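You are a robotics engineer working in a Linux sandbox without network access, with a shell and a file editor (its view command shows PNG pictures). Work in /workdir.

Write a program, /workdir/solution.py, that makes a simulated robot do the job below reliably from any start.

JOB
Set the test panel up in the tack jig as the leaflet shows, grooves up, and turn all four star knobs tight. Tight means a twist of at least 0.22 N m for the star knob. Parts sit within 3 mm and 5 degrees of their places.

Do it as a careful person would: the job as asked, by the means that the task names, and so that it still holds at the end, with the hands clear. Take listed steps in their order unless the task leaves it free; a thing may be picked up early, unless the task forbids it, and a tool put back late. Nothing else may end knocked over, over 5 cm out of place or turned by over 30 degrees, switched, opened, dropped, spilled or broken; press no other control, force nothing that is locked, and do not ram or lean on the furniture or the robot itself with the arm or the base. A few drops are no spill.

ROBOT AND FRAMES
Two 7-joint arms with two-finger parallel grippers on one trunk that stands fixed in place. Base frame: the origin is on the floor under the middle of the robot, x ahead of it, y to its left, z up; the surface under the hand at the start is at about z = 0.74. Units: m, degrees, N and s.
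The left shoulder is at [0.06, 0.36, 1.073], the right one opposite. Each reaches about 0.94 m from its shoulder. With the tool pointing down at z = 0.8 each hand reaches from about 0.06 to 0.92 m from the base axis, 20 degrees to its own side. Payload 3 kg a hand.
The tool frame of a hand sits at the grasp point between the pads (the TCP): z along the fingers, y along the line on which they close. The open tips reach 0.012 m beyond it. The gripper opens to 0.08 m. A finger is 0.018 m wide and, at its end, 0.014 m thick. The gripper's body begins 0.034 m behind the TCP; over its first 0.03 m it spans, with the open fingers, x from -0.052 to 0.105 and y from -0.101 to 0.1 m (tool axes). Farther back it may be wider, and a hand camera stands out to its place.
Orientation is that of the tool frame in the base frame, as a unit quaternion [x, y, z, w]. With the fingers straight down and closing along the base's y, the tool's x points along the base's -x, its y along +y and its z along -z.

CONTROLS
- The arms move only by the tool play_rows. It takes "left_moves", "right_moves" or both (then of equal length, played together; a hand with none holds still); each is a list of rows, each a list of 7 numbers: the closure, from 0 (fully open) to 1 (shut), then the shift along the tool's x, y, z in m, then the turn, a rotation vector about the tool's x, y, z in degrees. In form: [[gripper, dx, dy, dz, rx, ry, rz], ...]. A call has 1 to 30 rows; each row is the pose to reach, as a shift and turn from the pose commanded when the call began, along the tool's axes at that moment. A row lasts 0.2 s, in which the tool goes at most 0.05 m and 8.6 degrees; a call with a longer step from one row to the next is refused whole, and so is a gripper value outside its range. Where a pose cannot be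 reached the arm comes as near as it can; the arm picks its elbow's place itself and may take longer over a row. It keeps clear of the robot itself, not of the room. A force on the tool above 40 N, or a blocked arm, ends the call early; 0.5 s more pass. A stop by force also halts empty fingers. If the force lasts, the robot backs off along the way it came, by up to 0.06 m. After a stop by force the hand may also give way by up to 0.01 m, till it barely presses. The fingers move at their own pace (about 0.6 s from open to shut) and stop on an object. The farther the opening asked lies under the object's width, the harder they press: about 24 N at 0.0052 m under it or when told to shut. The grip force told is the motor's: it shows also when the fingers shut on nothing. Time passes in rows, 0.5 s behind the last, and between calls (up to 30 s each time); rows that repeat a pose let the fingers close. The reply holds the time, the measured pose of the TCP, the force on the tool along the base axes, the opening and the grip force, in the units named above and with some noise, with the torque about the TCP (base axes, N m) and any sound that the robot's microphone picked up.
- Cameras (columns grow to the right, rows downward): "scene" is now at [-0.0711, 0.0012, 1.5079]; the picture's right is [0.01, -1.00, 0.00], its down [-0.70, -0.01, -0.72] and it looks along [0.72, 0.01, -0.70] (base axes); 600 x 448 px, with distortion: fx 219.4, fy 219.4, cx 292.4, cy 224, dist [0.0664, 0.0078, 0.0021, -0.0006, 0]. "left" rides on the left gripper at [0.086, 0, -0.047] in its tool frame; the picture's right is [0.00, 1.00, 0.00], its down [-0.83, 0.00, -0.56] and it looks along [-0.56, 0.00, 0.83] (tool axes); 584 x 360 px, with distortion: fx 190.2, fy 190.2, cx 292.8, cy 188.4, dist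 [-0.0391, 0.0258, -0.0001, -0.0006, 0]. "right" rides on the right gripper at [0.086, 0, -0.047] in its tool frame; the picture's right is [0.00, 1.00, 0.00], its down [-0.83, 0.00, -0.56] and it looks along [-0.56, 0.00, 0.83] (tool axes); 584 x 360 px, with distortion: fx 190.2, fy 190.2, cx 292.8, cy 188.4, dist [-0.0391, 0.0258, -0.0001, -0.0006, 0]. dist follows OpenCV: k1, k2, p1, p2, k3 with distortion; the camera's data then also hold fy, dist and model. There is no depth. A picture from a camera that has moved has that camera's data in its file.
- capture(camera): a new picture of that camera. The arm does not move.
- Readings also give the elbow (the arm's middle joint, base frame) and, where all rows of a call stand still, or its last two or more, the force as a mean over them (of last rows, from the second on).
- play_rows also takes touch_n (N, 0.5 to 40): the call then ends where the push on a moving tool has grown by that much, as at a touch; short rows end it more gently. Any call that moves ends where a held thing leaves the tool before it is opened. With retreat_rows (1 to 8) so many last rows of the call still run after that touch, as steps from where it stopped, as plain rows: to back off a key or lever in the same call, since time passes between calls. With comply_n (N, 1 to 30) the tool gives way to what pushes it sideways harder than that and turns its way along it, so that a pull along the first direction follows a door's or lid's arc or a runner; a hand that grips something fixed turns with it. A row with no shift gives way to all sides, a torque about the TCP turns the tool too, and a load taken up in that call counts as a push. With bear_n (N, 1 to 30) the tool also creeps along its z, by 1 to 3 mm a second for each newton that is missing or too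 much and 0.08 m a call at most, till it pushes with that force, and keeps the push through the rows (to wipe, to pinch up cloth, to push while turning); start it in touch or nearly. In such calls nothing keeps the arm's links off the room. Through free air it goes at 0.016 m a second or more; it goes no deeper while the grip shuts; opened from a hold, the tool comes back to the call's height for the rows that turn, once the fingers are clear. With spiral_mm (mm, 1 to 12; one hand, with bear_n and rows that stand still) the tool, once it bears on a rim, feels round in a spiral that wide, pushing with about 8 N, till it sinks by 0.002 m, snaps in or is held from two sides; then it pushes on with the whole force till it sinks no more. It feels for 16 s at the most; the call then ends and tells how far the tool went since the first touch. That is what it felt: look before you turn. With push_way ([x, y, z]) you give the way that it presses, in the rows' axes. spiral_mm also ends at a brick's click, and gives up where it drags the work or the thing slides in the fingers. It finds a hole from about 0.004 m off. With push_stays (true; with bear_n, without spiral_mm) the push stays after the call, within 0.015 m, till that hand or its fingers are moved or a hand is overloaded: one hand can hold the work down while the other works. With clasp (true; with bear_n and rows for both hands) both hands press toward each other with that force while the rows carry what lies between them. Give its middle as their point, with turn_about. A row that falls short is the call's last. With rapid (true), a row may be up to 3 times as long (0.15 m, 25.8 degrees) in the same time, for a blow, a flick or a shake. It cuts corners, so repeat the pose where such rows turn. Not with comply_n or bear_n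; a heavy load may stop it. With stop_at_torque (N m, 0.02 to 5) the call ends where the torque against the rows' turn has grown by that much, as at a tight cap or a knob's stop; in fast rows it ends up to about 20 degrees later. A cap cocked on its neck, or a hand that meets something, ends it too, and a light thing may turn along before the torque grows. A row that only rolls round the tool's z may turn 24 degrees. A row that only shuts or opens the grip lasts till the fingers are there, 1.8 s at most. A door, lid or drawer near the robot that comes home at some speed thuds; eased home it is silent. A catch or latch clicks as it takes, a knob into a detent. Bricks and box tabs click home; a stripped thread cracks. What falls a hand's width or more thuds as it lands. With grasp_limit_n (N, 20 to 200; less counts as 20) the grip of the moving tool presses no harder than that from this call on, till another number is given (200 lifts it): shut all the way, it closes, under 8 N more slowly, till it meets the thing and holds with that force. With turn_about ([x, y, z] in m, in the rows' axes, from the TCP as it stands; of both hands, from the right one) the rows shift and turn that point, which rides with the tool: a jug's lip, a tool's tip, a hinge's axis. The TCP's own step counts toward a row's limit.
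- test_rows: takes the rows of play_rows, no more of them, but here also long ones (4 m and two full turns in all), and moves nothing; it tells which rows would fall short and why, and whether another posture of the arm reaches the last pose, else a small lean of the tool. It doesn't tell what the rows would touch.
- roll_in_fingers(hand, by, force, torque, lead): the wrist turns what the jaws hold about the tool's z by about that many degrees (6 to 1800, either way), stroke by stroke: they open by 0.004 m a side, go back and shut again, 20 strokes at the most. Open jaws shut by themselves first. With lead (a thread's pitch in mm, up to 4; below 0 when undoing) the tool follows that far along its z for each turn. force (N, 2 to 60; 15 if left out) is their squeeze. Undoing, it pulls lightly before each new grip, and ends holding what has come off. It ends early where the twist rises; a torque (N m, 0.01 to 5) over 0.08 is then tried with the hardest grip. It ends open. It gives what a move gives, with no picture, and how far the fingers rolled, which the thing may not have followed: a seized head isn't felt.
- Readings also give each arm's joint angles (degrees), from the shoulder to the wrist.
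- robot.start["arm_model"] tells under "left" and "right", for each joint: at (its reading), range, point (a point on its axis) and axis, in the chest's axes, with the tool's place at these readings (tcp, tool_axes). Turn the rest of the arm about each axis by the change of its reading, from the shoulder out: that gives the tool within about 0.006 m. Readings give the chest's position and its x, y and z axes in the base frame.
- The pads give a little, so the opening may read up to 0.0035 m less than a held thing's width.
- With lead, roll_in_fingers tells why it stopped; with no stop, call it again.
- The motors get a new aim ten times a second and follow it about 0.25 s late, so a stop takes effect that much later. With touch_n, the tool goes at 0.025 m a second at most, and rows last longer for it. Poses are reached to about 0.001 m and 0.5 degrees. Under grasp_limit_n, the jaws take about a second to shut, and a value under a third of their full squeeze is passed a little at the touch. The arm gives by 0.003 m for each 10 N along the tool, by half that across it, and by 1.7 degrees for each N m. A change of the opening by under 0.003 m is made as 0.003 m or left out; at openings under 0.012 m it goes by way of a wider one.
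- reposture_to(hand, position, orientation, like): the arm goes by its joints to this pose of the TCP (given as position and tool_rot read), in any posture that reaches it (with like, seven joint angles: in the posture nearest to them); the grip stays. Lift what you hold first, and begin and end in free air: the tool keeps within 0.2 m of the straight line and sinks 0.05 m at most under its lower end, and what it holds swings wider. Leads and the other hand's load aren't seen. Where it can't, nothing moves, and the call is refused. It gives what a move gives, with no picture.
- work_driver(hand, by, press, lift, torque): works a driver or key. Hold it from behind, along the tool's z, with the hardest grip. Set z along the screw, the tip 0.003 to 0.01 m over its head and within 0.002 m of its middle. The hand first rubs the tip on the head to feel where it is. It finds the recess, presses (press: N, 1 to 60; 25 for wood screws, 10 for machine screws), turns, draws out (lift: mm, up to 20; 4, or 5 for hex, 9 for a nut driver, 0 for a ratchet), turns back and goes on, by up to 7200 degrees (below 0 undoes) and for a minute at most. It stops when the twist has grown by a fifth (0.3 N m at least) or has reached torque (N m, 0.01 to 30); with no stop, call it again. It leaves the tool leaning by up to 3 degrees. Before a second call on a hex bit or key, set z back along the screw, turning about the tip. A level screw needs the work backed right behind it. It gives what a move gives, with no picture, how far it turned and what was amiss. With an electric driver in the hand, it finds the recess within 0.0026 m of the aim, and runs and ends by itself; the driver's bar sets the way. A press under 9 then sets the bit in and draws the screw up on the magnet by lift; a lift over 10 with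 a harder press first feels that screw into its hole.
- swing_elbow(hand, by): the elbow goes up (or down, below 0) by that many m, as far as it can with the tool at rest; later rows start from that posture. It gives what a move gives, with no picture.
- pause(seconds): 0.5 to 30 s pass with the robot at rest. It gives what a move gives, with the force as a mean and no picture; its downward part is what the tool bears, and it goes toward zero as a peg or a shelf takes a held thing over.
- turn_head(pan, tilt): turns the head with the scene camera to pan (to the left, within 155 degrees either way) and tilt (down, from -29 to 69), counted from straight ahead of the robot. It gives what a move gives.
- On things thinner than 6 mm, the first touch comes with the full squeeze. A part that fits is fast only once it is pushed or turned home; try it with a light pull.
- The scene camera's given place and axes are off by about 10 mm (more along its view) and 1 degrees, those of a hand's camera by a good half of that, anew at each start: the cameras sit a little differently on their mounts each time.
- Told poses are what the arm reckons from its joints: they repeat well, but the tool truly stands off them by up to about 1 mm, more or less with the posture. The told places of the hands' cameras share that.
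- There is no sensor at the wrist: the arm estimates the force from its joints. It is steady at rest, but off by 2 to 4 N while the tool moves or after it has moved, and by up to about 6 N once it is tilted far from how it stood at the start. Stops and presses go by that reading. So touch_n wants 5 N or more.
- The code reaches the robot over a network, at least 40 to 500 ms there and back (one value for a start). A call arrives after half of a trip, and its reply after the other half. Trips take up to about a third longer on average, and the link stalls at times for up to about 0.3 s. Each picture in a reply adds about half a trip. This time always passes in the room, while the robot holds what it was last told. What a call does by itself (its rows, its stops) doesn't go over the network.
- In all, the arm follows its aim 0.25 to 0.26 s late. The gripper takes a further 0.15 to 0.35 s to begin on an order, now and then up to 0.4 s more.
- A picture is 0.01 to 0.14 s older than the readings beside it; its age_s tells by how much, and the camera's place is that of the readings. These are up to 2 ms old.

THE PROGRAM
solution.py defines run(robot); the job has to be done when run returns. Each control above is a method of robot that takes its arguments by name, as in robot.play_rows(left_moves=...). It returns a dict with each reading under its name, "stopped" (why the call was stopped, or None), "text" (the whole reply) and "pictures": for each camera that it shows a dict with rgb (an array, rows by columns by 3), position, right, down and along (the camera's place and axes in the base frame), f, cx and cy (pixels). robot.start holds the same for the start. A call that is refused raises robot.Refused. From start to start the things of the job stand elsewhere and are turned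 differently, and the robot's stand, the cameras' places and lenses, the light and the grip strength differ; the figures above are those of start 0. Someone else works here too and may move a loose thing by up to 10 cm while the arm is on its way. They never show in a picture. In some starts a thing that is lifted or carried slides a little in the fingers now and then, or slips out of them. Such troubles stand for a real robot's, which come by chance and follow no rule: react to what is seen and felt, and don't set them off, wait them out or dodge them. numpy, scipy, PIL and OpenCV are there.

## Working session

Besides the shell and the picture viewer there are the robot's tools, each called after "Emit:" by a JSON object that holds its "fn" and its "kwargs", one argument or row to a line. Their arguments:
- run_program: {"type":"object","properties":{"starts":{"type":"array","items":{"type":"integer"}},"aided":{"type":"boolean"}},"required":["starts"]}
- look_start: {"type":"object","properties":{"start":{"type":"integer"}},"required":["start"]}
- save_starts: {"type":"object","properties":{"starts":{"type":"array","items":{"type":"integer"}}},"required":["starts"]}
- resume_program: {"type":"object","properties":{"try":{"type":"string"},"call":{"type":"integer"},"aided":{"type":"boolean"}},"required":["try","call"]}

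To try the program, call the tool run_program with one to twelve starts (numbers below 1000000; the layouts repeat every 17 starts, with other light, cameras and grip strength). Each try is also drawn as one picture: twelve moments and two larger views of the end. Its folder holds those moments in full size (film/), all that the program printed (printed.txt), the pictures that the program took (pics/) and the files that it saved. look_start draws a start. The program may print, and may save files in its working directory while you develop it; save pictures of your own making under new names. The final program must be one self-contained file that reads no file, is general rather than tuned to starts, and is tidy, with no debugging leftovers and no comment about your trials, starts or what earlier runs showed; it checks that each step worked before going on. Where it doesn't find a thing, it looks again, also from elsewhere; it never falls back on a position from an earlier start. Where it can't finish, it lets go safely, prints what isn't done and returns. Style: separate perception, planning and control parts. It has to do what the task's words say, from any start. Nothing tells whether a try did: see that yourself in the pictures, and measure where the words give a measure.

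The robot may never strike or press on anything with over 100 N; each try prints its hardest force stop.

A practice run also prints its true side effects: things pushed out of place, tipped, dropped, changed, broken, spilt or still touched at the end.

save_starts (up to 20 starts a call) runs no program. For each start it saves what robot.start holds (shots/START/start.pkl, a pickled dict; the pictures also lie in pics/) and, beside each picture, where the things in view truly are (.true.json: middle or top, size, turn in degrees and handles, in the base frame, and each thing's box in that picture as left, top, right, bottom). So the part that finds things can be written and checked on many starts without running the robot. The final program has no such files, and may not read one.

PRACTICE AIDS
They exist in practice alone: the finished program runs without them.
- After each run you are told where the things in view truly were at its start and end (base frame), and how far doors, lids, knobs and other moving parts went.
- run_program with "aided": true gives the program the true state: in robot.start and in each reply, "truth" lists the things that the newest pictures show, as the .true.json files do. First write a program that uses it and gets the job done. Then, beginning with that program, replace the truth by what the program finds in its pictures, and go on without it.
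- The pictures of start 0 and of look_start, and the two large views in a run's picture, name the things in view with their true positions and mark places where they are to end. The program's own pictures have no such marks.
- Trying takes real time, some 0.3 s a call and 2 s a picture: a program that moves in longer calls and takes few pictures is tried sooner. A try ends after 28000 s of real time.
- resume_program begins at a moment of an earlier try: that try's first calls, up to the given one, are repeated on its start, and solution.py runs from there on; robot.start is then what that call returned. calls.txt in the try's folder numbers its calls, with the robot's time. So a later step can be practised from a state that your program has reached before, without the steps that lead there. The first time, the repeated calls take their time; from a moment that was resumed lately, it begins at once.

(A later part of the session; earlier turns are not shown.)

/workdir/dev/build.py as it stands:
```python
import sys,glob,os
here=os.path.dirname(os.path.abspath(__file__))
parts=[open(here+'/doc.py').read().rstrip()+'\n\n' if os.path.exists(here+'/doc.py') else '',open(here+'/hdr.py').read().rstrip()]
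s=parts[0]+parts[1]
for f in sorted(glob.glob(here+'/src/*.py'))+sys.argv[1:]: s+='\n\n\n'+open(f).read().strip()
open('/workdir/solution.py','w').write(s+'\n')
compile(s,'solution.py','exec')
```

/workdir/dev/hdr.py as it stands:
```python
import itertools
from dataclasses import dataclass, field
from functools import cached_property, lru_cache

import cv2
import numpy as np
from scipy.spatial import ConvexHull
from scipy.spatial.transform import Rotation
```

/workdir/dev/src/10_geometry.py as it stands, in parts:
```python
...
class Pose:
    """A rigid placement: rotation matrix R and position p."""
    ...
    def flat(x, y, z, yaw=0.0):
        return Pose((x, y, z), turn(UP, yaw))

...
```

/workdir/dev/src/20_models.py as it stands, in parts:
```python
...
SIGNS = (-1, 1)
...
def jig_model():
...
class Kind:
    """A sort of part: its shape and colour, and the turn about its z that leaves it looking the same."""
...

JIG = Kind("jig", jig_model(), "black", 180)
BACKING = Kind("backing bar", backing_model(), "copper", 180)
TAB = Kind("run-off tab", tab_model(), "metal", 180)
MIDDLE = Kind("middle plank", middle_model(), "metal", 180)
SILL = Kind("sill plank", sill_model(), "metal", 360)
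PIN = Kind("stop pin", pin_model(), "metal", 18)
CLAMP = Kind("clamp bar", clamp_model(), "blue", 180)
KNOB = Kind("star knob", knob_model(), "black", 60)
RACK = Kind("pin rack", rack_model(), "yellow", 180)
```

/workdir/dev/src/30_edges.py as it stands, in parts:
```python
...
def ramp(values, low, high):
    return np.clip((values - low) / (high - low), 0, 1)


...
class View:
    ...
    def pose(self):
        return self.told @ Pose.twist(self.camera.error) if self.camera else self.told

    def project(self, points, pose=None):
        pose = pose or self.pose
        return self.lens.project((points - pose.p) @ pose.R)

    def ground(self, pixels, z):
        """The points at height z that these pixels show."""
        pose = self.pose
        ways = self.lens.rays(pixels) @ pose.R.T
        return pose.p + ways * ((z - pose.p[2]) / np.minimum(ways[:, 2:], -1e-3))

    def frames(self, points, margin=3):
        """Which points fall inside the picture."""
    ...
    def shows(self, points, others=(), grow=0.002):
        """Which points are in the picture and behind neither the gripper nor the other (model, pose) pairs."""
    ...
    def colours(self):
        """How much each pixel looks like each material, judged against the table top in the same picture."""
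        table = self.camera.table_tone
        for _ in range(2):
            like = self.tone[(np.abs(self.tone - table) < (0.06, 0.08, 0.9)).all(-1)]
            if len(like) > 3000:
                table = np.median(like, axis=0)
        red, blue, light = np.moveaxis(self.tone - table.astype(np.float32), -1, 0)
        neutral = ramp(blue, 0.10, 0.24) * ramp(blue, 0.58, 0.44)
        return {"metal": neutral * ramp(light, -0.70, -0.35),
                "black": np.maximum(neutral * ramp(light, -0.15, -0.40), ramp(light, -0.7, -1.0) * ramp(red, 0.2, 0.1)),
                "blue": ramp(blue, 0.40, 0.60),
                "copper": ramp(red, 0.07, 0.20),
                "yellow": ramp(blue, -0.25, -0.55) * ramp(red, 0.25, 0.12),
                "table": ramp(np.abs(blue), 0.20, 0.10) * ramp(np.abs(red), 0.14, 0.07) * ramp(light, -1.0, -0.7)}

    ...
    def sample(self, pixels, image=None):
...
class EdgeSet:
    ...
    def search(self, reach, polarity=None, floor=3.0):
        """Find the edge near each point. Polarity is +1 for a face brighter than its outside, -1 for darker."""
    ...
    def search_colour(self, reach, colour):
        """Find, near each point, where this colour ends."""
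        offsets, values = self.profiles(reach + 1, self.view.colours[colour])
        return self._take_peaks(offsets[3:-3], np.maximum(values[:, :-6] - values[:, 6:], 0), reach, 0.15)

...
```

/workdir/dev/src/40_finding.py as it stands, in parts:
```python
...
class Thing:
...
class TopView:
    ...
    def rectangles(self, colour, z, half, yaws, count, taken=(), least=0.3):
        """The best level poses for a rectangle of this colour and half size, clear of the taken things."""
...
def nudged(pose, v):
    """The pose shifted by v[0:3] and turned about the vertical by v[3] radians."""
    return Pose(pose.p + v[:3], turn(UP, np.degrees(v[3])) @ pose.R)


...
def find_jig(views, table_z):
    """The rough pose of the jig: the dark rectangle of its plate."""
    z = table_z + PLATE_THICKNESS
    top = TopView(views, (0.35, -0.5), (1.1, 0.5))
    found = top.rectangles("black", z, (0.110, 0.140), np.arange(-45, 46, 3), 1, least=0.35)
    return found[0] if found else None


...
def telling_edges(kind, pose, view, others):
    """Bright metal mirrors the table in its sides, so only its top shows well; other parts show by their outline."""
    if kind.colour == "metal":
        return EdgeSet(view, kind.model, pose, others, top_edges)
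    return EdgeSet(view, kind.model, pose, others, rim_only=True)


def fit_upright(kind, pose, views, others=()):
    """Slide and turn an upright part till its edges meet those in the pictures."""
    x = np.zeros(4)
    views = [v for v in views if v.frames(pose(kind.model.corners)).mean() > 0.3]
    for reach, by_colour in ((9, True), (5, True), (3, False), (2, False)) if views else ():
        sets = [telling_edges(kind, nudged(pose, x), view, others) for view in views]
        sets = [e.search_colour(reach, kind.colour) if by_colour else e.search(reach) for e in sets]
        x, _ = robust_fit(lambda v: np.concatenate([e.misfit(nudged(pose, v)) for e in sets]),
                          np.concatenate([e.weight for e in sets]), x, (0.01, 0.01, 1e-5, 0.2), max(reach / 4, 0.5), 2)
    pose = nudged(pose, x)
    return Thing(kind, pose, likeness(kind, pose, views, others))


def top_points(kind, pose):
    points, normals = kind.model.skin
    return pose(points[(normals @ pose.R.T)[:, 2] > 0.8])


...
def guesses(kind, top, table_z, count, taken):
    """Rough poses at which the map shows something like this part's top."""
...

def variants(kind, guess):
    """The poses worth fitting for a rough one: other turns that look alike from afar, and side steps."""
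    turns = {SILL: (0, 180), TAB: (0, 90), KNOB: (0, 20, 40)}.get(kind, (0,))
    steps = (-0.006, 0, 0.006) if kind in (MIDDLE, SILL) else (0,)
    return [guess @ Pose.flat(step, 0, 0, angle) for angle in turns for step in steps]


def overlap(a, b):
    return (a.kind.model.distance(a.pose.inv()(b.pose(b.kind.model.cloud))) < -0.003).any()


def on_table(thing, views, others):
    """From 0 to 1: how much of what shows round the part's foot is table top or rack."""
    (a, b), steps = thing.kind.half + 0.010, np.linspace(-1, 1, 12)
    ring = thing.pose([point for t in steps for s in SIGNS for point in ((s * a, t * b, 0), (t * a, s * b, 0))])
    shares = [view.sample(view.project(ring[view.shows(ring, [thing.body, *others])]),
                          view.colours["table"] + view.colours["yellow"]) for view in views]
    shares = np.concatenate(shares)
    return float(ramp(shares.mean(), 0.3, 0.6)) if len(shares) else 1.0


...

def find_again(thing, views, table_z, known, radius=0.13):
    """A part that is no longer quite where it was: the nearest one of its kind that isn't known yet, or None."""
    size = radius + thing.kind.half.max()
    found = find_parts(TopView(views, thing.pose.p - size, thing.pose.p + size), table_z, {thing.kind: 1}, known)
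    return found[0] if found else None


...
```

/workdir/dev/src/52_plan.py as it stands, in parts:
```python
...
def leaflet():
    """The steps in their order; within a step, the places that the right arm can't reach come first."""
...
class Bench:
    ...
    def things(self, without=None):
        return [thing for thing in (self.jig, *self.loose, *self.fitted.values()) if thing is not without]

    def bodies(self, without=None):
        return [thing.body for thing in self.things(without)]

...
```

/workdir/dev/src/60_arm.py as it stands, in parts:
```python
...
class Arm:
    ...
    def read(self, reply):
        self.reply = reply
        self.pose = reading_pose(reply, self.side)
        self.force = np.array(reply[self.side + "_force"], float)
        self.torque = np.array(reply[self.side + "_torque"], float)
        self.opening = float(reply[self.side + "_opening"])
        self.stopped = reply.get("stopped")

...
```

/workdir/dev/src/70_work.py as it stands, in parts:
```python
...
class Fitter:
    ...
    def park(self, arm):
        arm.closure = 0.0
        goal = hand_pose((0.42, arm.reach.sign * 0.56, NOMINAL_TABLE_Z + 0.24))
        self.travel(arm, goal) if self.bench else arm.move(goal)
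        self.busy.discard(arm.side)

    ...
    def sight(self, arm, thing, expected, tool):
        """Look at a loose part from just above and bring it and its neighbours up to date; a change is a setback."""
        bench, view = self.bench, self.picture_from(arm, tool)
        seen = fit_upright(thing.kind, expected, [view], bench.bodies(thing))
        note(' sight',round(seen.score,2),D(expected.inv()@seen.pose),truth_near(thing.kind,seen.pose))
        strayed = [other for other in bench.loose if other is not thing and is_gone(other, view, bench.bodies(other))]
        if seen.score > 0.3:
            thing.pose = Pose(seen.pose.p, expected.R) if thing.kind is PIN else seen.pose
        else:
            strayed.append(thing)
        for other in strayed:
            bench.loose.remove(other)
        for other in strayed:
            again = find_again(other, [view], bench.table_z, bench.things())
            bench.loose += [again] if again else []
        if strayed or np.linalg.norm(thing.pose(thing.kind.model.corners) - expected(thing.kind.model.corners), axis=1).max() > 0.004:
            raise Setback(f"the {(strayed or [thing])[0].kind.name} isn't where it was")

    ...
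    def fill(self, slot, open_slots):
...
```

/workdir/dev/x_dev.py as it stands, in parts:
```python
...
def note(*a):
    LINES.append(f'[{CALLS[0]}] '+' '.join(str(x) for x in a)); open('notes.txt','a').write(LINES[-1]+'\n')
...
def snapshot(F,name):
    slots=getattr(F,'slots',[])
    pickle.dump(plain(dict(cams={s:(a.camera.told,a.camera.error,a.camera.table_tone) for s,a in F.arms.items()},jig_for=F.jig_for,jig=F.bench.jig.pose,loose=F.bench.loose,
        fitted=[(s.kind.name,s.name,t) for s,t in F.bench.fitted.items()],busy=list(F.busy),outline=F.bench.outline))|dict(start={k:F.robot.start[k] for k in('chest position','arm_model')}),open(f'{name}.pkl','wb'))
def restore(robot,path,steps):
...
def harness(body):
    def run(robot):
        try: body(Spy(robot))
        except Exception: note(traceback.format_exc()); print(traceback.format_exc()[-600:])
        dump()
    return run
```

View /workdir/v/m.png

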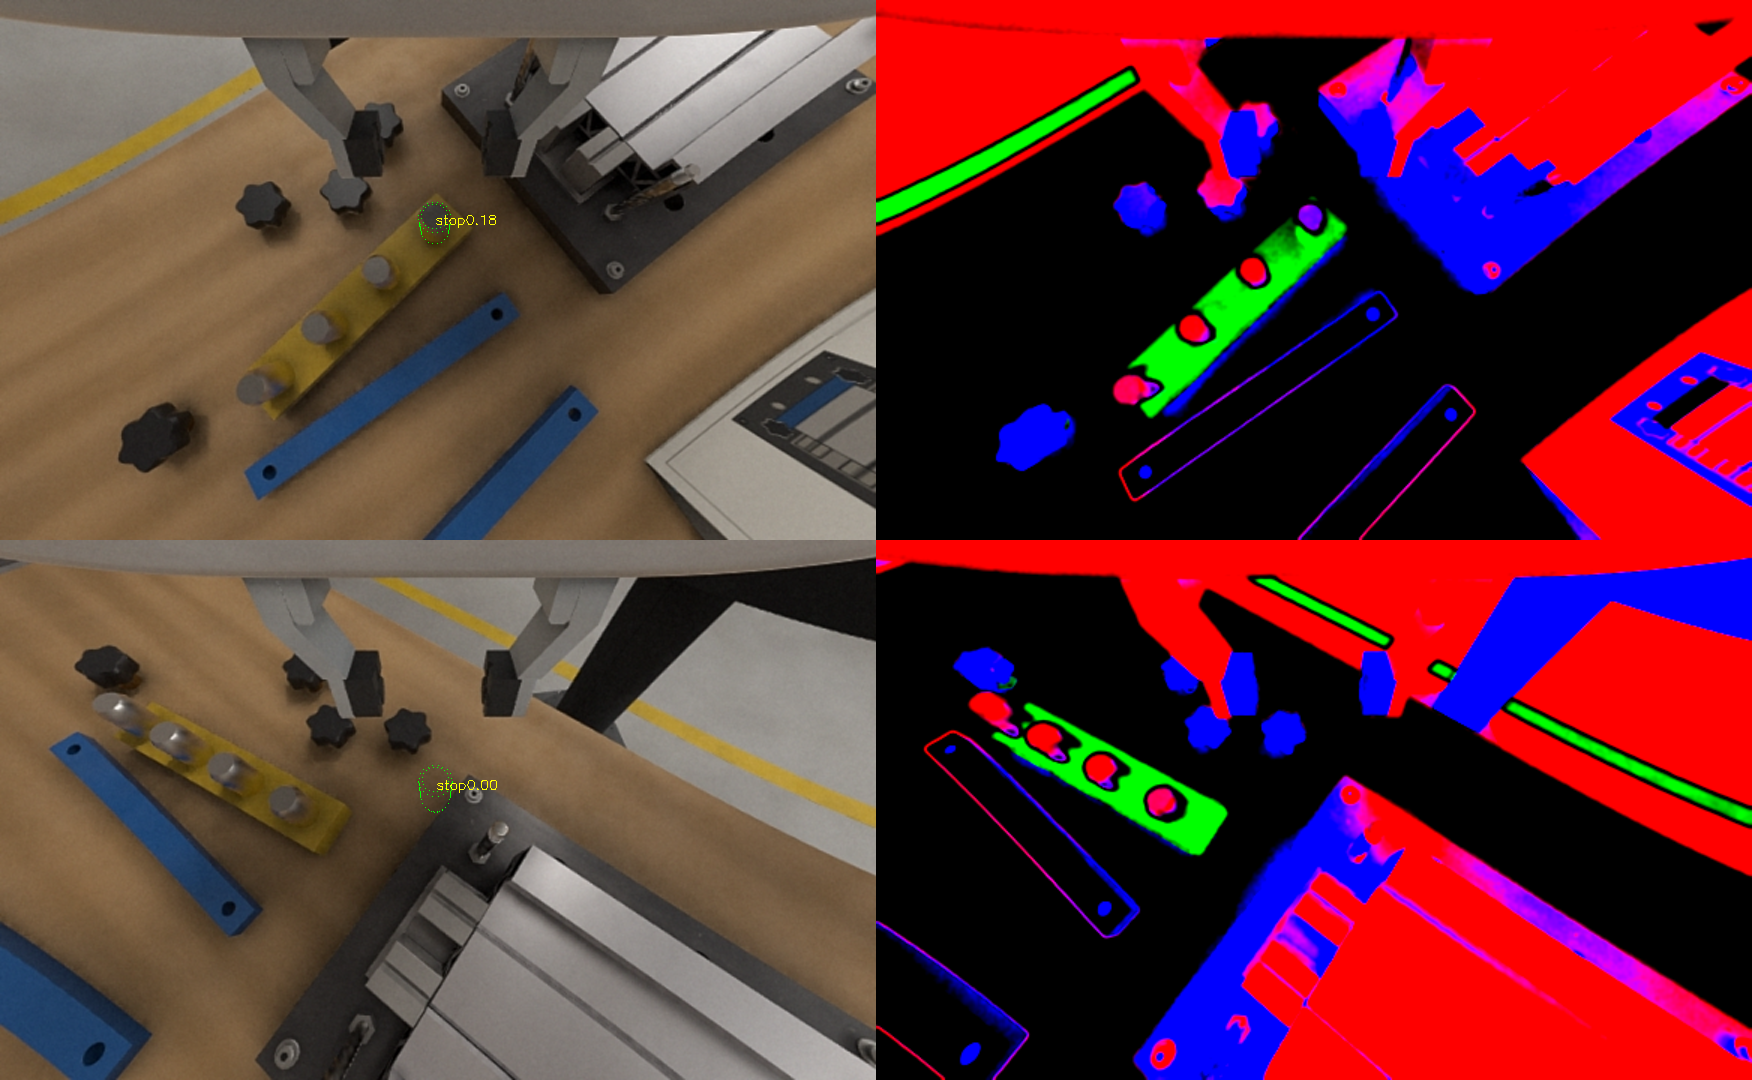

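```bash
cd /workdir/dev; python - <<'EOF'
p='src/30_edges.py'; s=open(p).read()
a=s.index('        return {"metal"'); b=s.index('                "blue"')
s=s[:a]+'''        return {"metal": neutral * ramp(light, -1.4, -0.9),
                "black": np.maximum(neutral * ramp(light, 0.5, 0.0), ramp(light, -0.8, -1.1) * ramp(red, 0.2, 0.1)),
                "dark": neutral * ramp(light, -0.15, -0.40),
'''+s[b:]
open(p,'w').write(s)
p='src/20_models.py'; s=open(p).read()
s=s.replace('JIG = Kind("jig", jig_model(), "black", 180)','JIG = Kind("jig", jig_model(), "dark", 180)')
open(p,'w').write(s)
p='src/40_finding.py'; s=open(p).read()
s=s.replace('top.rectangles("black", z,','top.rectangles(JIG.colour, z,')
s=s.replace('''def fit_upright(kind, pose, views, others=()):
    """Slide and turn an upright part till its edges meet those in the pictures."""
    x = np.zeros(4)
    views = [v for v in views if v.frames(pose(kind.model.corners)).mean() > 0.3]
    for reach, by_colour in ((9, True), (5, True), (3, False), (2, False)) if views else ():
        sets = [telling_edges(kind, nudged(pose, x), view, others) for view in views]
        sets = [e.search_colour(reach, kind.colour) if by_colour else e.search(reach) for e in sets]
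''','''def fit_upright(kind, pose, views, others=(), by_colour=True):
    """Slide and turn an upright part till its edges meet those in the pictures, at first perhaps by its colour."""
    x = np.zeros(4)
    views = [v for v in views if v.frames(pose(kind.model.corners)).mean() > 0.3]
    for reach in ((9, 5, 3, 2) if by_colour else (6, 4, 3, 2)) if views else ():
        sets = [telling_edges(kind, nudged(pose, x), view, others) for view in views]
        sets = [e.search_colour(reach, kind.colour) if by_colour and reach > 3 else e.search(reach) for e in sets]
''')
a=s.index('def variants('); b=s.index('def overlap(')
s=s[:a]+'''def best_fit(kinds, guess, views, others):
    """The likeliest part near a rough pose, among these kinds and the turns that look alike from afar."""
    fits = []
    for kind in kinds:
        plank = kind in (MIDDLE, SILL)
        for angle, step in itertools.product({SILL: (0, 180), TAB: (0, 90), KNOB: (0, 20, 40)}.get(kind, (0,)),
                                             (-0.006, 0, 0.006) if plank else (0,)):
            fits.append(fit_upright(kind, guess @ Pose.flat(step, 0, 0, angle), views, others, by_colour=not plank))
    return max(fits, key=lambda thing: thing.score)


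'''+s[b:]
a=s.index('def on_table('); b=s.index('def find_again(')
s=s[:a]+'''def stands_alone(thing, views, known):
    """From 0 to 1: whether there is table top round the part, and its looks aren't just those of a known thing."""
    (a, b), steps = thing.kind.half + 0.010, np.linspace(-1, 1, 12)
    ring = thing.pose([point for t in steps for s in SIGNS for point in ((s * a, t * b, 0), (t * a, s * b, 0))])
    tops = top_points(thing.kind, thing.pose)[::3]
    grey = [other.body for other in known if other.kind.colour in ("metal", "black", "dark")]
    around, fresh = [], []
    for view in views:
        spots = ring[view.shows(ring, [thing.body, *(other.body for other in known)])]
        around += list(view.sample(view.project(spots), view.colours["table"] + view.colours["yellow"]))
        behind = view.ground(view.project(tops), thing.pose.p[2])
        if view.shows(tops).mean() > 0.5:
            fresh.append(view.shows(behind, grey).mean())
    return float(ramp(np.mean(around or [1]), 0.3, 0.6) * ramp(max(fresh, default=0), 0.2, 0.6))


def find_parts(top, table_z, wanted, known=(), least=0.35):
    """Upright parts on the table: up to wanted[kind] of each kind, apart from the known things."""
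    found = []
    for group in ((CLAMP, BACKING), (MIDDLE, SILL), (KNOB, TAB, PIN), (RACK,)):
        taken, fits = [*known, *found], []
        others = [thing.body for thing in taken]
        for kinds in [group] if SILL in group else [(kind,) for kind in group]:
            count = sum(wanted.get(kind, 0) for kind in kinds)
            apart = [thing for thing in taken if {thing.kind, kinds[0]} != {PIN, RACK}]
            for guess in guesses(kinds[0], top, table_z, count + 5, apart) if count else ():
                near = sorted(top.views, key=lambda view: np.linalg.norm(view.pose.p - guess.p))[:4]
                if stands_alone(Thing(kinds[0], guess), near, apart) > 0.2:
                    fits.append(best_fit(kinds, guess, near, others))
                    fits[-1].score *= stands_alone(fits[-1], near, apart)
        for thing in sorted(fits, key=lambda thing: -thing.score):
            room = sum(other.kind is thing.kind for other in found) < wanted.get(thing.kind, 0)
            clash = any(overlap(other, thing) for other in (*known, *found) if {thing.kind, other.kind} != {PIN, RACK})
            if room and thing.score > least and not clash:
                found.append(thing)
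    return found


'''+s[b:]
open(p,'w').write(s)
p='src/70_work.py'; s=open(p).read()
s=s.replace('''        seen = fit_upright(thing.kind, expected, [view], bench.bodies(thing))
''','''        fits = [fit_upright(thing.kind, expected, [view], bench.bodies(thing), by_colour) for by_colour in (True, False)]
        seen = max(fits, key=lambda fit: fit.score)
''')
open(p,'w').write(s)
EOF
python t_find.py
cat > x_exp.py <<'EOF'
def main(robot):
    steps=leaflet(); F=restore(robot,'/workdir/runs/009_start0/s4.pkl',steps); B=F.bench
    for i,step in list(enumerate(steps))[4:6]:
        snapshot(F,f's{i}'); note('snapshot',i)
        for slot in step:
            F.fill(slot,[s for s in step if s not in B.fitted and s is not slot])
    snapshot(F,'s6'); note('snapshot 6')
    for a in F.arms.values(): F.park(a)
run=harness(main)
EOF
python build.py x_dev.py x_exp.py; sed -n 179,180p ../runs/009_start0/calls.txt
```

```text
start 1 jig [0.75  0.045 0.76 ] 0 0.5
20 12.8
 clamp  0.88 clamp  0.86 backin 0.69 backin 0.54 sill p 0.75 middle 0.66 sill p 0.63 run-of 0.87 run-of 0.84 run-of 0.81 star k 0.77 star k 0.74 star k 0.74 star k 0.69 run-of 0.68 stop p 0.66 stop p 0.63 stop p 0.63 stop p 0.62 pin ra 0.83
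start 2 jig [0.755 0.048 0.76 ] 0 0.5
20 12.6
 clamp  0.90 clamp  0.82 backin 0.75 backin 0.58 sill p 0.84 middle 0.83 sill p 0.74 run-of 0.86 star k 0.80 star k 0.77 run-of 0.76 run-of 0.71 star k 0.71 stop p 0.69 stop p 0.68 stop p 0.67 star k 0.66 run-of 0.65 stop p 0.65 pin ra 0.77
start 6 jig [0.753 0.05  0.76 ] 0 0.4
20 12.2
 clamp  0.92 clamp  0.89 backin 0.78 backin 0.74 sill p 0.90 sill p 0.89 middle 0.88 run-of 0.88 run-of 0.88 run-of 0.83 star k 0.78 star k 0.77 star k 0.75 run-of 0.74 star k 0.73 stop p 0.71 stop p 0.66 stop p 0.66 stop p 0.65 pin ra 0.72
start 7 jig [0.753 0.048 0.76 ] 0 0.4
20 13.4
 clamp  0.91 clamp  0.88 backin 0.78 backin 0.77 sill p 0.90 sill p 0.89 middle 0.85 run-of 0.96 run-of 0.88 run-of 0.87 run-of 0.85 star k 0.76 star k 0.76 star k 0.76 star k 0.75 stop p 0.71 stop p 0.71 stop p 0.70 stop p 0.69 pin ra 0.82
start 9 jig [0.755 0.043 0.76 ] 0 0.5
20 13.2
 clamp  0.86 clamp  0.82 backin 0.72 backin 0.63 sill p 0.78 middle 0.77 sill p 0.72 run-of 0.90 run-of 0.80 run-of 0.79 run-of 0.77 star k 0.73 star k 0.73 star k 0.69 stop p 0.67 stop p 0.67 stop p 0.67 stop p 0.67 star k 0.66 pin ra 0.67
start 13 jig [0.748 0.05  0.76 ] 0 0.5
20 12.0
 clamp  0.86 clamp  0.82 backin 0.79 backin 0.79 sill p 0.86 sill p 0.85 middle 0.84 run-of 0.93 run-of 0.90 run-of 0.85 run-of 0.73 star k 0.71 star k 0.71 stop p 0.70 star k 0.70 stop p 0.70 stop p 0.69 stop p 0.65 star k 0.65 pin ra 0.68
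179 369.0 s capture
180 376.4 s play_rows
```

Emit:
{"fn": "resume_program", "kwargs": {
  "try": "009_start0",
  "call": 178,
  "aided": true
}}

```text
start 0: the program ran to its end; ended at 679 s after 151 calls; force stops 0; side effects: none; picture: runs/010_start0/film.png
truly, at the start (base frame, m): stop pin middle [0.743, -0.17, 0.77], turned -82.0 degrees; stop pin middle [0.75, -0.221, 0.77], turned -82.0 degrees; stop pin middle [0.758, -0.273, 0.77], turned -82.0 degrees; stop pin middle [0.765, -0.324, 0.77], turned -82.0 degrees; backing bar middle [0.571, 0.332, 0.747], turned -81.0 degrees; sill plank middle [0.893, 0.319, 0.759], turned -104.0 degrees; clamp bar middle [0.82, -0.27, 0.746], turned -93.0 degrees; backing bar middle [0.618, 0.307, 0.747], turned -91.0 degrees; sill plank middle [0.677, 0.298, 0.759], turned 96.0 degrees; clamp bar middle [0.927, -0.268, 0.746], turned -84.0 degrees; middle plank middle [0.797, 0.366, 0.751], turned -94.0 degrees; run-off tab middle [0.591, -0.084, 0.758], turned -72.0 degrees; run-off tab middle [0.563, -0.179, 0.758], turned -92.0 degrees; run-off tab middle [0.587, -0.27, 0.758], turned -86.0 degrees; run-off tab middle [0.621, -0.331, 0.758], turned -94.0 degrees; star knob middle [0.642, -0.153, 0.753], turned -8.0 degrees
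truly, at the end (base frame, m): stop pin middle [0.839, 0.1, 0.768], turned -48.0 degrees; stop pin middle [0.671, 0.0, 0.768], turned 39.0 degrees; stop pin middle [0.84, 0.0, 0.768], turned 37.0 degrees; stop pin middle [0.671, 0.1, 0.768], turned 48.0 degrees; sill plank middle [0.803, 0.05, 0.794], turned -90.0 degrees; clamp bar middle [0.816, 0.047, 0.842], turned 90.0 degrees; sill plank middle [0.707, 0.05, 0.794], turned 90.0 degrees; clamp bar middle [0.694, 0.051, 0.819], turned -90.0 degrees; middle plank middle [0.755, 0.05, 0.786], turned -90.0 degrees; run-off tab middle [0.777, 0.146, 0.778], turned -90.0 degrees; run-off tab middle [0.733, 0.146, 0.778], turned -90.0 degrees; run-off tab middle [0.777, -0.046, 0.778], turned 90.0 degrees; run-off tab middle [0.733, -0.046, 0.778], turned -90.0 degrees; star knob middle [0.642, -0.153, 0.753], turned -8.0 degrees; star knob middle [0.675, -0.208, 0.753], turned -1.0 degrees; star knob middle [0.645, -0.268, 0.753], turned 2.0 degrees
```

```bash
cd /workdir; cat runs/010*/notes.txt | cut -c1-200
```

```text
[0] snapshot 4
[0] stop pin far left left 9.3 [-1.1, 0.0, 57.6] lean 24
[4]  sight 0.51 [0.8, 0.4, -0.0] [0.0, 0.0, 0.0] true [-0.6, 0.1, 0.4] yaw 8.3 tilt 0
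[11]  vision [-2.3, -0.2, -0.1] [0.1, -1.0, 0.0] 0.62/52 jig [-0.2, -0.7, 0.0] [0.0, 0.0, -0.2] true [-1.0, 2.0, 0.2] yaw 8.0 tilt 0 open 0.0211
[13]   lower 0 0 [0.4, 0.6, -2.3] [0.3 1.6 0.5]
[16]  end true [-1.1, 0.6, -1.6] yaw 6.1 tilt 0
[16] stop pin near left right 1.5 [0.5, 0.0, 48.1] lean 8
[20]  sight 0.6 [0.3, 0.4, -0.0] [0.0, 0.0, 1.0] true [-0.4, 0.3, 0.4] yaw -7.6 tilt 0
[28]  vision [-0.8, -0.0, -0.0] [-0.0, 0.9, -0.0] 0.83/24 jig [-0.3, -0.4, 0.0] [0.0, 0.0, 0.1] true [-0.2, 0.5, 0.8] yaw -6.0 tilt 0 open 0.0215
[30]   lower 0 0 [-0.7, 0.6, -1.6] [ 1.8 -0.2  3.3]
[33]  end true [-0.1, 0.3, -1.6] yaw -5.9 tilt 0
[33] stop pin far right right 8.9 [-1.1, 0.0, 57.6] lean 24
[35]  sight 0.52 [0.1, -0.1, 0.0] [0.0, 0.0, 0.0] true [-0.7, 0.6, 0.4] yaw 1.2 tilt 0
[43]  vision [-1.1, 0.0, 0.1] [0.0, -0.8, 0.0] 0.63/54 jig [-0.0, 0.8, 0.1] [0.0, 0.0, 0.2] true [-0.9, 0.4, -0.1] yaw 1.1 tilt 0 open 0.0211
[45]   lower 0 0 [-0.1, -0.1, -1.9] [1.4 0.  2.8]
[48]  end true [0.1, 0.6, -1.6] yaw 1.1 tilt 0
[48] stop pin near right right 1.5 [0.5, 0.0, 48.1] lean 8
[50]  sight 0.63 [0.1, 0.8, -0.0] [0.0, 0.0, -0.0] true [-0.1, 0.6, 0.4] yaw 3.7 tilt 0
[58]  vision [-1.3, 0.0, -0.1] [-0.0, 0.7, -0.0] 0.75/24 jig [0.2, -0.4, 0.0] [0.0, 0.0, -0.1] true [-0.6, 0.4, 0.4] yaw 3.3 tilt 0 open 0.0213
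[60]   lower 0 0 [-0.2, 0.2, -1.7] [-0.2 -0.7  4.8]
[63]  end true [0.1, 0.3, -1.6] yaw 3.1 tilt 0
[63] snapshot 5
[63] relay clamp bar right [570.5, 49.8, 740.1]
[65]  sight 0.96 [-0.8, 1.1, -0.0] [0.0, 0.0, -0.1] true [-0.4, -0.4, -0.1] yaw 0.1 tilt 0
[73] clamp bar far left 1.4 [0.0, -8.3, 16.5] lean 22
[76]  sight 0.97 [-0.3, 1.5, 0.0] [0.0, 0.0, 0.0] true [-0.9, 0.9, -0.1] yaw 0.1 tilt 0
[83]  vision [0.5, -0.3, -0.1] [0.1, 0.2, -0.2] 1.00/93 jig [-0.3, 0.4, -0.1] [0.0, 0.0, 0.0] true [0.5, -0.5, 0.5] yaw 0.6 tilt 0 open 0.0218
[85]   lower 0 0 [0.3, -0.1, 11.2] [-0.3 -0.5 -1.8]
[88]   lower 0 1.3 [-0.7, 1.3, 4.0] [ 0.6 -0.3 -5.9]
[91]   lower 0 -1.3 [0.1, -1.2, 22.4] [-0.7 -1.6 -2.5]
[94]   lower 1.3 0 [1.7, 0.1, 22.4] [-0.3 -0.2 -2.9]
[97]   lower -1.3 0 [-1.8, -0.2, 15.1] [ 0.2 -0.7 -4.4]
[100]   lower 0 2.6 [0.9, 2.2, 11.3] [ 0.  -4.7 -1.4]
[103]   lower 0 -2.6 [-0.3, -2.2, 22.6] [ 0.3 -0.5 -3.5]
[107]  end true [-1.0, -2.4, 22.9] yaw 0.1 tilt 0
[107] drag clamp bar [927.7, -270.0, 740.1] [[5.9, -59.7, 0.0], [-89.6, -69.2, 0.0]] lean 35
[111]  sight 0.55 [-0.8, 1.7, -0.0] [0.0, 0.0, -0.0] true [0.2, 0.4, -0.1] yaw 0.3 tilt 0
[115] clamp bar near right 0.6 [0.0, 1.7, 16.5] lean 22
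[117]  sight 0.96 [6.8, 8.0, -0.0] [0.0, 0.0, -2.1] true [-0.3, 0.4, -0.1] yaw 0.4 tilt 0
[117] setback the clamp bar isn't where it was
[117] clamp bar near right 1.0 [0.0, 0.8, 15.4] lean 10
[119]  sight 0.96 [-0.2, -0.0, -0.0] [0.0, 0.0, -0.1] true [-0.1, 0.4, -0.1] yaw 0.5 tilt 0
[125]  vision [-0.7, 0.1, 0.1] [-0.1, -0.2, 0.3] 0.98/102 jig [0.1, 0.1, -0.0] [0.0, 0.0, -0.1] true [0.1, 0.8, 0.0] yaw 0.5 tilt 0 open 0.0218
[127]   lower 0 0 [0.8, -0.3, 18.6] [ 2.  -1.3  0.6]
[130]   lower 0 1.3 [-0.3, 0.5, 15.2] [-1.5 -1.1 -2.1]
[133]   lower 0 -1.3 [0.0, -0.6, 8.9] [ 1.3 -0.2 -3. ]
[136]   lower 1.3 0 [1.3, -0.3, 18.3] [ 2.   0.6 -0.5]
[139]   lower -1.3 0 [-1.7, 0.8, 12.8] [ 1.  -0.8  2.1]
[142]   lower 0 2.6 [1.1, 0.5, 22.8] [ 1.4 -3.9 -3. ]
[145]   lower 0 -2.6 [-0.4, -1.4, 12.8] [0.6 1.1 0.9]
[149]  end true [-0.0, 1.4, -0.1] yaw 0.1 tilt 0
[149] snapshot 6
```

```bash
cd /workdir/dev; wc -l src/*.py x_dev.py x_exp.py build.py; cat src/70_work.py
```

```text
  227 src/10_geometry.py
  131 src/20_models.py
  202 src/30_edges.py
  251 src/40_finding.py
   67 src/50_reach.py
  285 src/52_plan.py
   70 src/60_arm.py
  217 src/70_work.py
   84 x_dev.py
    9 x_exp.py
    7 build.py
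 1550 total
# ======================================================================
# Control: the job
# ======================================================================

NOMINAL_TABLE_Z = 0.74
PARTS = {BACKING: 2, TAB: 4, MIDDLE: 1, SILL: 2, PIN: 4, CLAMP: 2, KNOB: 4, RACK: 1}


class Setback(Exception):
    """A step didn't work out; the hand is empty and clear, and the step can be planned anew."""


class Fitter:
    def __init__(self, robot):
        self.robot = robot
        self.arms = {side: Arm(robot, side, Reach(robot.start, side)) for side in ("left", "right")}
        self.busy = set(self.arms)
        self.jig_for = {}
        self.bench = None

    def use(self, side):
        """The arm on this side, with the other one out of its way."""
        for other in self.busy - {side}:
            self.park(self.arms[other])
        self.busy.add(side)
        return self.arms[side]

    def park(self, arm):
        arm.closure = 0.0
        goal = hand_pose((0.42, arm.reach.sign * 0.56, NOMINAL_TABLE_Z + 0.24))
        self.travel(arm, goal) if self.bench else arm.move(goal)
        self.busy.discard(arm.side)

    def travel(self, arm, goal, load=None, rest=2):
        """Up, over whatever lies in the way, and down to the goal. `load` is (thing, its pose in the tool's frame)."""
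        body = gripper_model(round(arm.opening, 2)).cloud[::3]
        if load:
            body = np.vstack([body, load[1](load[0].kind.model.cloud[::2])])
        level = [pose.raised(-pose.p[2]) for pose in [arm.aim, *arm.reach.between(arm.aim, goal, 0.01)]]
        height = self.bench.obstacles(load and load[0]).rise_needed(level, body) + 0.012
        over = [pose.raised(max(height - pose.p[2], 0)) for pose in (arm.aim, goal)]
        return arm.move(*over, goal, rest=rest)

    def picture_from(self, arm, pose):
        self.travel(arm, pose) if self.bench else arm.move(pose, rest=2)
        return arm.look()

    def get_bearings(self):
        """Find the jig, fit each hand's camera to it, and find the parts."""
        views = []
        for arm in self.arms.values():
            arm.move(hand_pose((0.62, arm.reach.sign * 0.27, NOMINAL_TABLE_Z + 0.28), 0, -15), rest=2)
            views.append(arm.first_look(NOMINAL_TABLE_Z))
        rough = find_jig(views, NOMINAL_TABLE_Z)
        for side in self.arms:
            arm = self.use(side)
            s = arm.reach.sign
            stands = (((-0.03, 0, 0.13), 0, 0), ((-0.07, 0, 0.125), 0, 20), ((-0.02, s * 0.03, 0.135), -90, 0), ((-0.04, s * 0.05, 0.14), -180, 0))
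            close = [self.picture_from(arm, hand_pose(rough.p + offset, s * yaw, lean)) for offset, yaw, lean in stands]
            self.jig_for[side] = calibrate(close, rough)
            for x, y, yaw, lean in ((0.78, 0.36, -90, -5), (0.80, 0.30, 0, 0), (0.64, 0.30, 0, -15)):
                views.append(self.picture_from(arm, hand_pose((x, s * y, rough.p[2] + 0.17), s * yaw, lean)))
        jig = self.jig_for["left"].toward(self.jig_for["right"], 0.5)
        top = TopView(views, (0.45, -0.62), (1.05, 0.62))
        self.bench = Bench({side: arm.reach for side, arm in self.arms.items()}, jig, top.table_outline(jig.p[2] - PLATE_THICKNESS))
        self.bench.loose = find_parts(top, self.bench.table_z, PARTS, [self.bench.jig])

    def sight(self, arm, thing, expected, tool):
        """Look at a loose part from just above and bring it and its neighbours up to date; a change is a setback."""
        bench, view = self.bench, self.picture_from(arm, tool)
        fits = [fit_upright(thing.kind, expected, [view], bench.bodies(thing), by_colour) for by_colour in (True, False)]
        seen = max(fits, key=lambda fit: fit.score)
        note(' sight',round(seen.score,2),D(expected.inv()@seen.pose),truth_near(thing.kind,seen.pose))
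        strayed = [other for other in bench.loose if other is not thing and is_gone(other, view, bench.bodies(other))]
        if seen.score > 0.3:
            thing.pose = Pose(seen.pose.p, expected.R) if thing.kind is PIN else seen.pose
        else:
            strayed.append(thing)
        for other in strayed:
            bench.loose.remove(other)
        for other in strayed:
            again = find_again(other, [view], bench.table_z, bench.things())
            bench.loose += [again] if again else []
        if strayed or np.linalg.norm(thing.pose(thing.kind.model.corners) - expected(thing.kind.model.corners), axis=1).max() > 0.004:
            raise Setback(f"the {(strayed or [thing])[0].kind.name} isn't where it was")

    def take(self, plan):
        """Grip the part and lift it. Gives its pose in the tool's frame."""
        arm, thing = self.use(plan.side), plan.thing
        arm.closure = 1 - plan.take.opening / MAX_OPENING
        self.sight(arm, thing, plan.take.part, plan.take.tool.raised(HOVER))
        tool = thing.pose @ plan.grip.tool
        arm.move(tool.raised(0.04), rest=0)
        if not arm.move(tool, step=0.01, rest=1, touch_n=12):
            arm.move(tool.raised(HOVER))
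            raise Setback(f"the fingers met something beside the {thing.kind.name}")
        arm.set_opening(0.0)
        if not -0.005 < arm.opening - plan.grip.width < 0.003:
            arm.set_opening(plan.take.opening)
            arm.move(tool.raised(HOVER))
            raise Setback(f"the grip missed the {thing.kind.name}")
        held, nominal = arm.pose.inv() @ thing.pose, plan.grip.tool.inv()
        arm.move(arm.aim.raised(0.02), step=0.01, rest=0)
        return Pose((held.p[0], nominal.p[1], held.p[2]), nominal.R)

    def drag(self, plan):
        """Slide a long part over the table under the finger tips."""
        arm, thing = self.use(plan.side), plan.thing
        arm.closure = 1 - plan.press.width / MAX_OPENING
        self.sight(arm, thing, thing.pose, (thing.pose @ plan.press.tool).raised(0.05))
        tool = thing.pose @ plan.press.tool
        arm.move(tool.raised(0.008), rest=0)
        arm.move(tool.raised(-0.004), step=0.002, rest=0, touch_n=6, free=False)
        start = arm.aim
        way = [start] * 3
        for shift in plan.shifts:
            way += arm.reach.between(way[-1], start.shifted(shift), 0.01)
        arm.play(way + way[-1:], free=False, bear_n=9, push_way=arm.local(-UP))
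        arm.aim = arm.pose
        thing.pose = thing.pose.shifted((arm.pose.p - tool.p) * (1, 1, 0))
        arm.move(arm.aim.raised(0.05), step=0.02, rest=0)

    def lower(self, arm, tool):
        """Let the load down to the tool pose till it touches; gives how far above that pose it ended."""
        arm.move(tool.raised(-0.002), step=0.003, rest=0, touch_n=7, free=False)
        return arm.pose.p[2] - tool.p[2]

    def let_go(self, arm, opening):
        arm.aim = arm.pose
        arm.set_opening(opening)
        arm.move(arm.aim.raised(0.06), step=0.02, rest=2)

    def set_down(self, plan, held):
        """Put the part that is held on the table, or in a spare hole."""
        arm, thing = self.arms[plan.side], plan.thing
        tool = plan.leave.part @ held.inv()
        self.travel(arm, tool.raised(0.022 if thing.kind is PIN else 0.01), (thing, held))
        if self.lower(arm, tool) > 0.003:
            self.feel_in(arm)
        thing.pose = Pose((*(arm.pose @ held).p[:2], plan.leave.part.p[2]), plan.leave.part.R)
        self.let_go(arm, plan.leave.opening)

    def feel_in(self, arm):
        arm.play([arm.aim] * 3, free=False, bear_n=8, spiral_mm=3, push_way=arm.local(-UP))
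        arm.aim = arm.pose

    def insert(self, plan, held, slot):
        """Bring the part that is held into its slot, and keep hold of it."""
        arm, thing, bench = self.arms[plan.side], plan.thing, self.bench
        place = bench.jig.pose.inv() @ plan.leave.part
        early = place.p[2] - slot.place.p[2]
        above = slot.entry - early + 0.006
        aside = slot.place.R @ (0.0015, 0, 0) if slot.kind is SILL else np.zeros(3)
        if slot.kind is PIN:
            aside, above = np.array([np.sign(place.p[0]) * 0.004, 0, 0]), above + 0.04
        self.travel(arm, (self.jig_for[arm.side] @ place.shifted(aside) @ held.inv()).raised(above), (thing, held))
        if slot.kind is PIN:
            above -= 0.04
            arm.move(arm.aim.raised(-0.04), step=0.01, rest=2)
        view = arm.look()
        others = bench.bodies(thing)
        seen, edges = fit_held(thing.kind, held, view, others)
        jig, _ = fit_jig(self.jig_for[arm.side], view, others[1:] + [(thing.kind.model, view.tool @ held)])
        note(' vision',D(seen@held.inv()),f'{edges.matched().mean():.2f}/{len(edges.index)}','jig',D(self.jig_for[arm.side].inv()@jig),truth_near(thing.kind,view.tool@held),'open',arm.opening)
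        tool = jig @ place @ held.inv()
        aside = aside if slot.kind is SILL else 0 * aside
        for dx, dy in ((0, 0), (0, 1.3), (0, -1.3), (1.3, 0), (-1.3, 0), (0, 2.6), (0, -2.6)):
            spot = tool.shifted(jig.R @ (aside + mm(dx, dy, 0)))
            arm.move(spot.raised(above - 0.003), step=0.005)
            short = self.lower(arm, spot)
            note('  lower',dx,dy,M(arm.pose.p-tool.p),arm.force)
            if short > 0.002 and slot.kind in (BACKING, TAB, PIN, CLAMP, KNOB) and not early:
                self.feel_in(arm)
                short = arm.pose.p[2] - tool.p[2]
                note('  spiral',M(arm.pose.p-tool.p),arm.force)
            if short < 0.002 or slot.kind is KNOB:
                break
            arm.move(arm.pose.raised(0.003), rest=0)
        if slot.kind is SILL:
            final = tool.shifted(jig.R @ mm(0, dy, 0))
            arm.move(arm.aim.raised(0.0015), final.raised(0.001), step=0.001, rest=1, free=False)
            self.lower(arm, final)
            note('  slide',M(arm.pose.p-tool.p),arm.force)
        return jig @ slot.place

    def fill(self, slot, open_slots):
        bench = self.bench
        for _ in range(8):
          try:
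            things = [thing for thing in bench.loose if thing.kind is slot.kind]
            plans = bench.transfers(things, bench.slot_options(slot))
            if plans:
                plan = plans[0]
                note(slot.kind.name,slot.name,plan.side,round(plan.cost,1),M(plan.grip.tool.p),'lean',round(np.degrees(np.arcsin(plan.grip.tool.R[2,0]))))
                place = self.insert(plan, self.take(plan), slot)
                arm = self.arms[plan.side]
                if slot.kind is KNOB:
                    self.screw(arm, plan, place)
                self.let_go(arm, plan.leave.opening)
                arm.look()
                bench.loose.remove(plan.thing)
                bench.fitted[slot] = Thing(slot.kind, bench.jig.pose @ slot.place)
                note(' end',truth_near(slot.kind,bench.jig.pose @ slot.place))
                return
            relay = bench.relay(things, slot, open_slots)
            if relay:
                note('relay',slot.kind.name,relay.side,M(relay.leave.part.p))
                self.set_down(relay, self.take(relay))
                continue
            drag = bench.drag(things) if slot.kind.is_long else None
            if not drag:
                break
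            note('drag',slot.kind.name,M(drag.thing.pose.p),M(drag.shifts),'lean',round(np.degrees(np.arcsin(drag.press.tool.R[2,0]))))
            self.drag(drag)
          except Setback as e:
            note('setback',e)
        raise Setback(f"found no way to fit the {slot.name} {slot.kind.name}")
```

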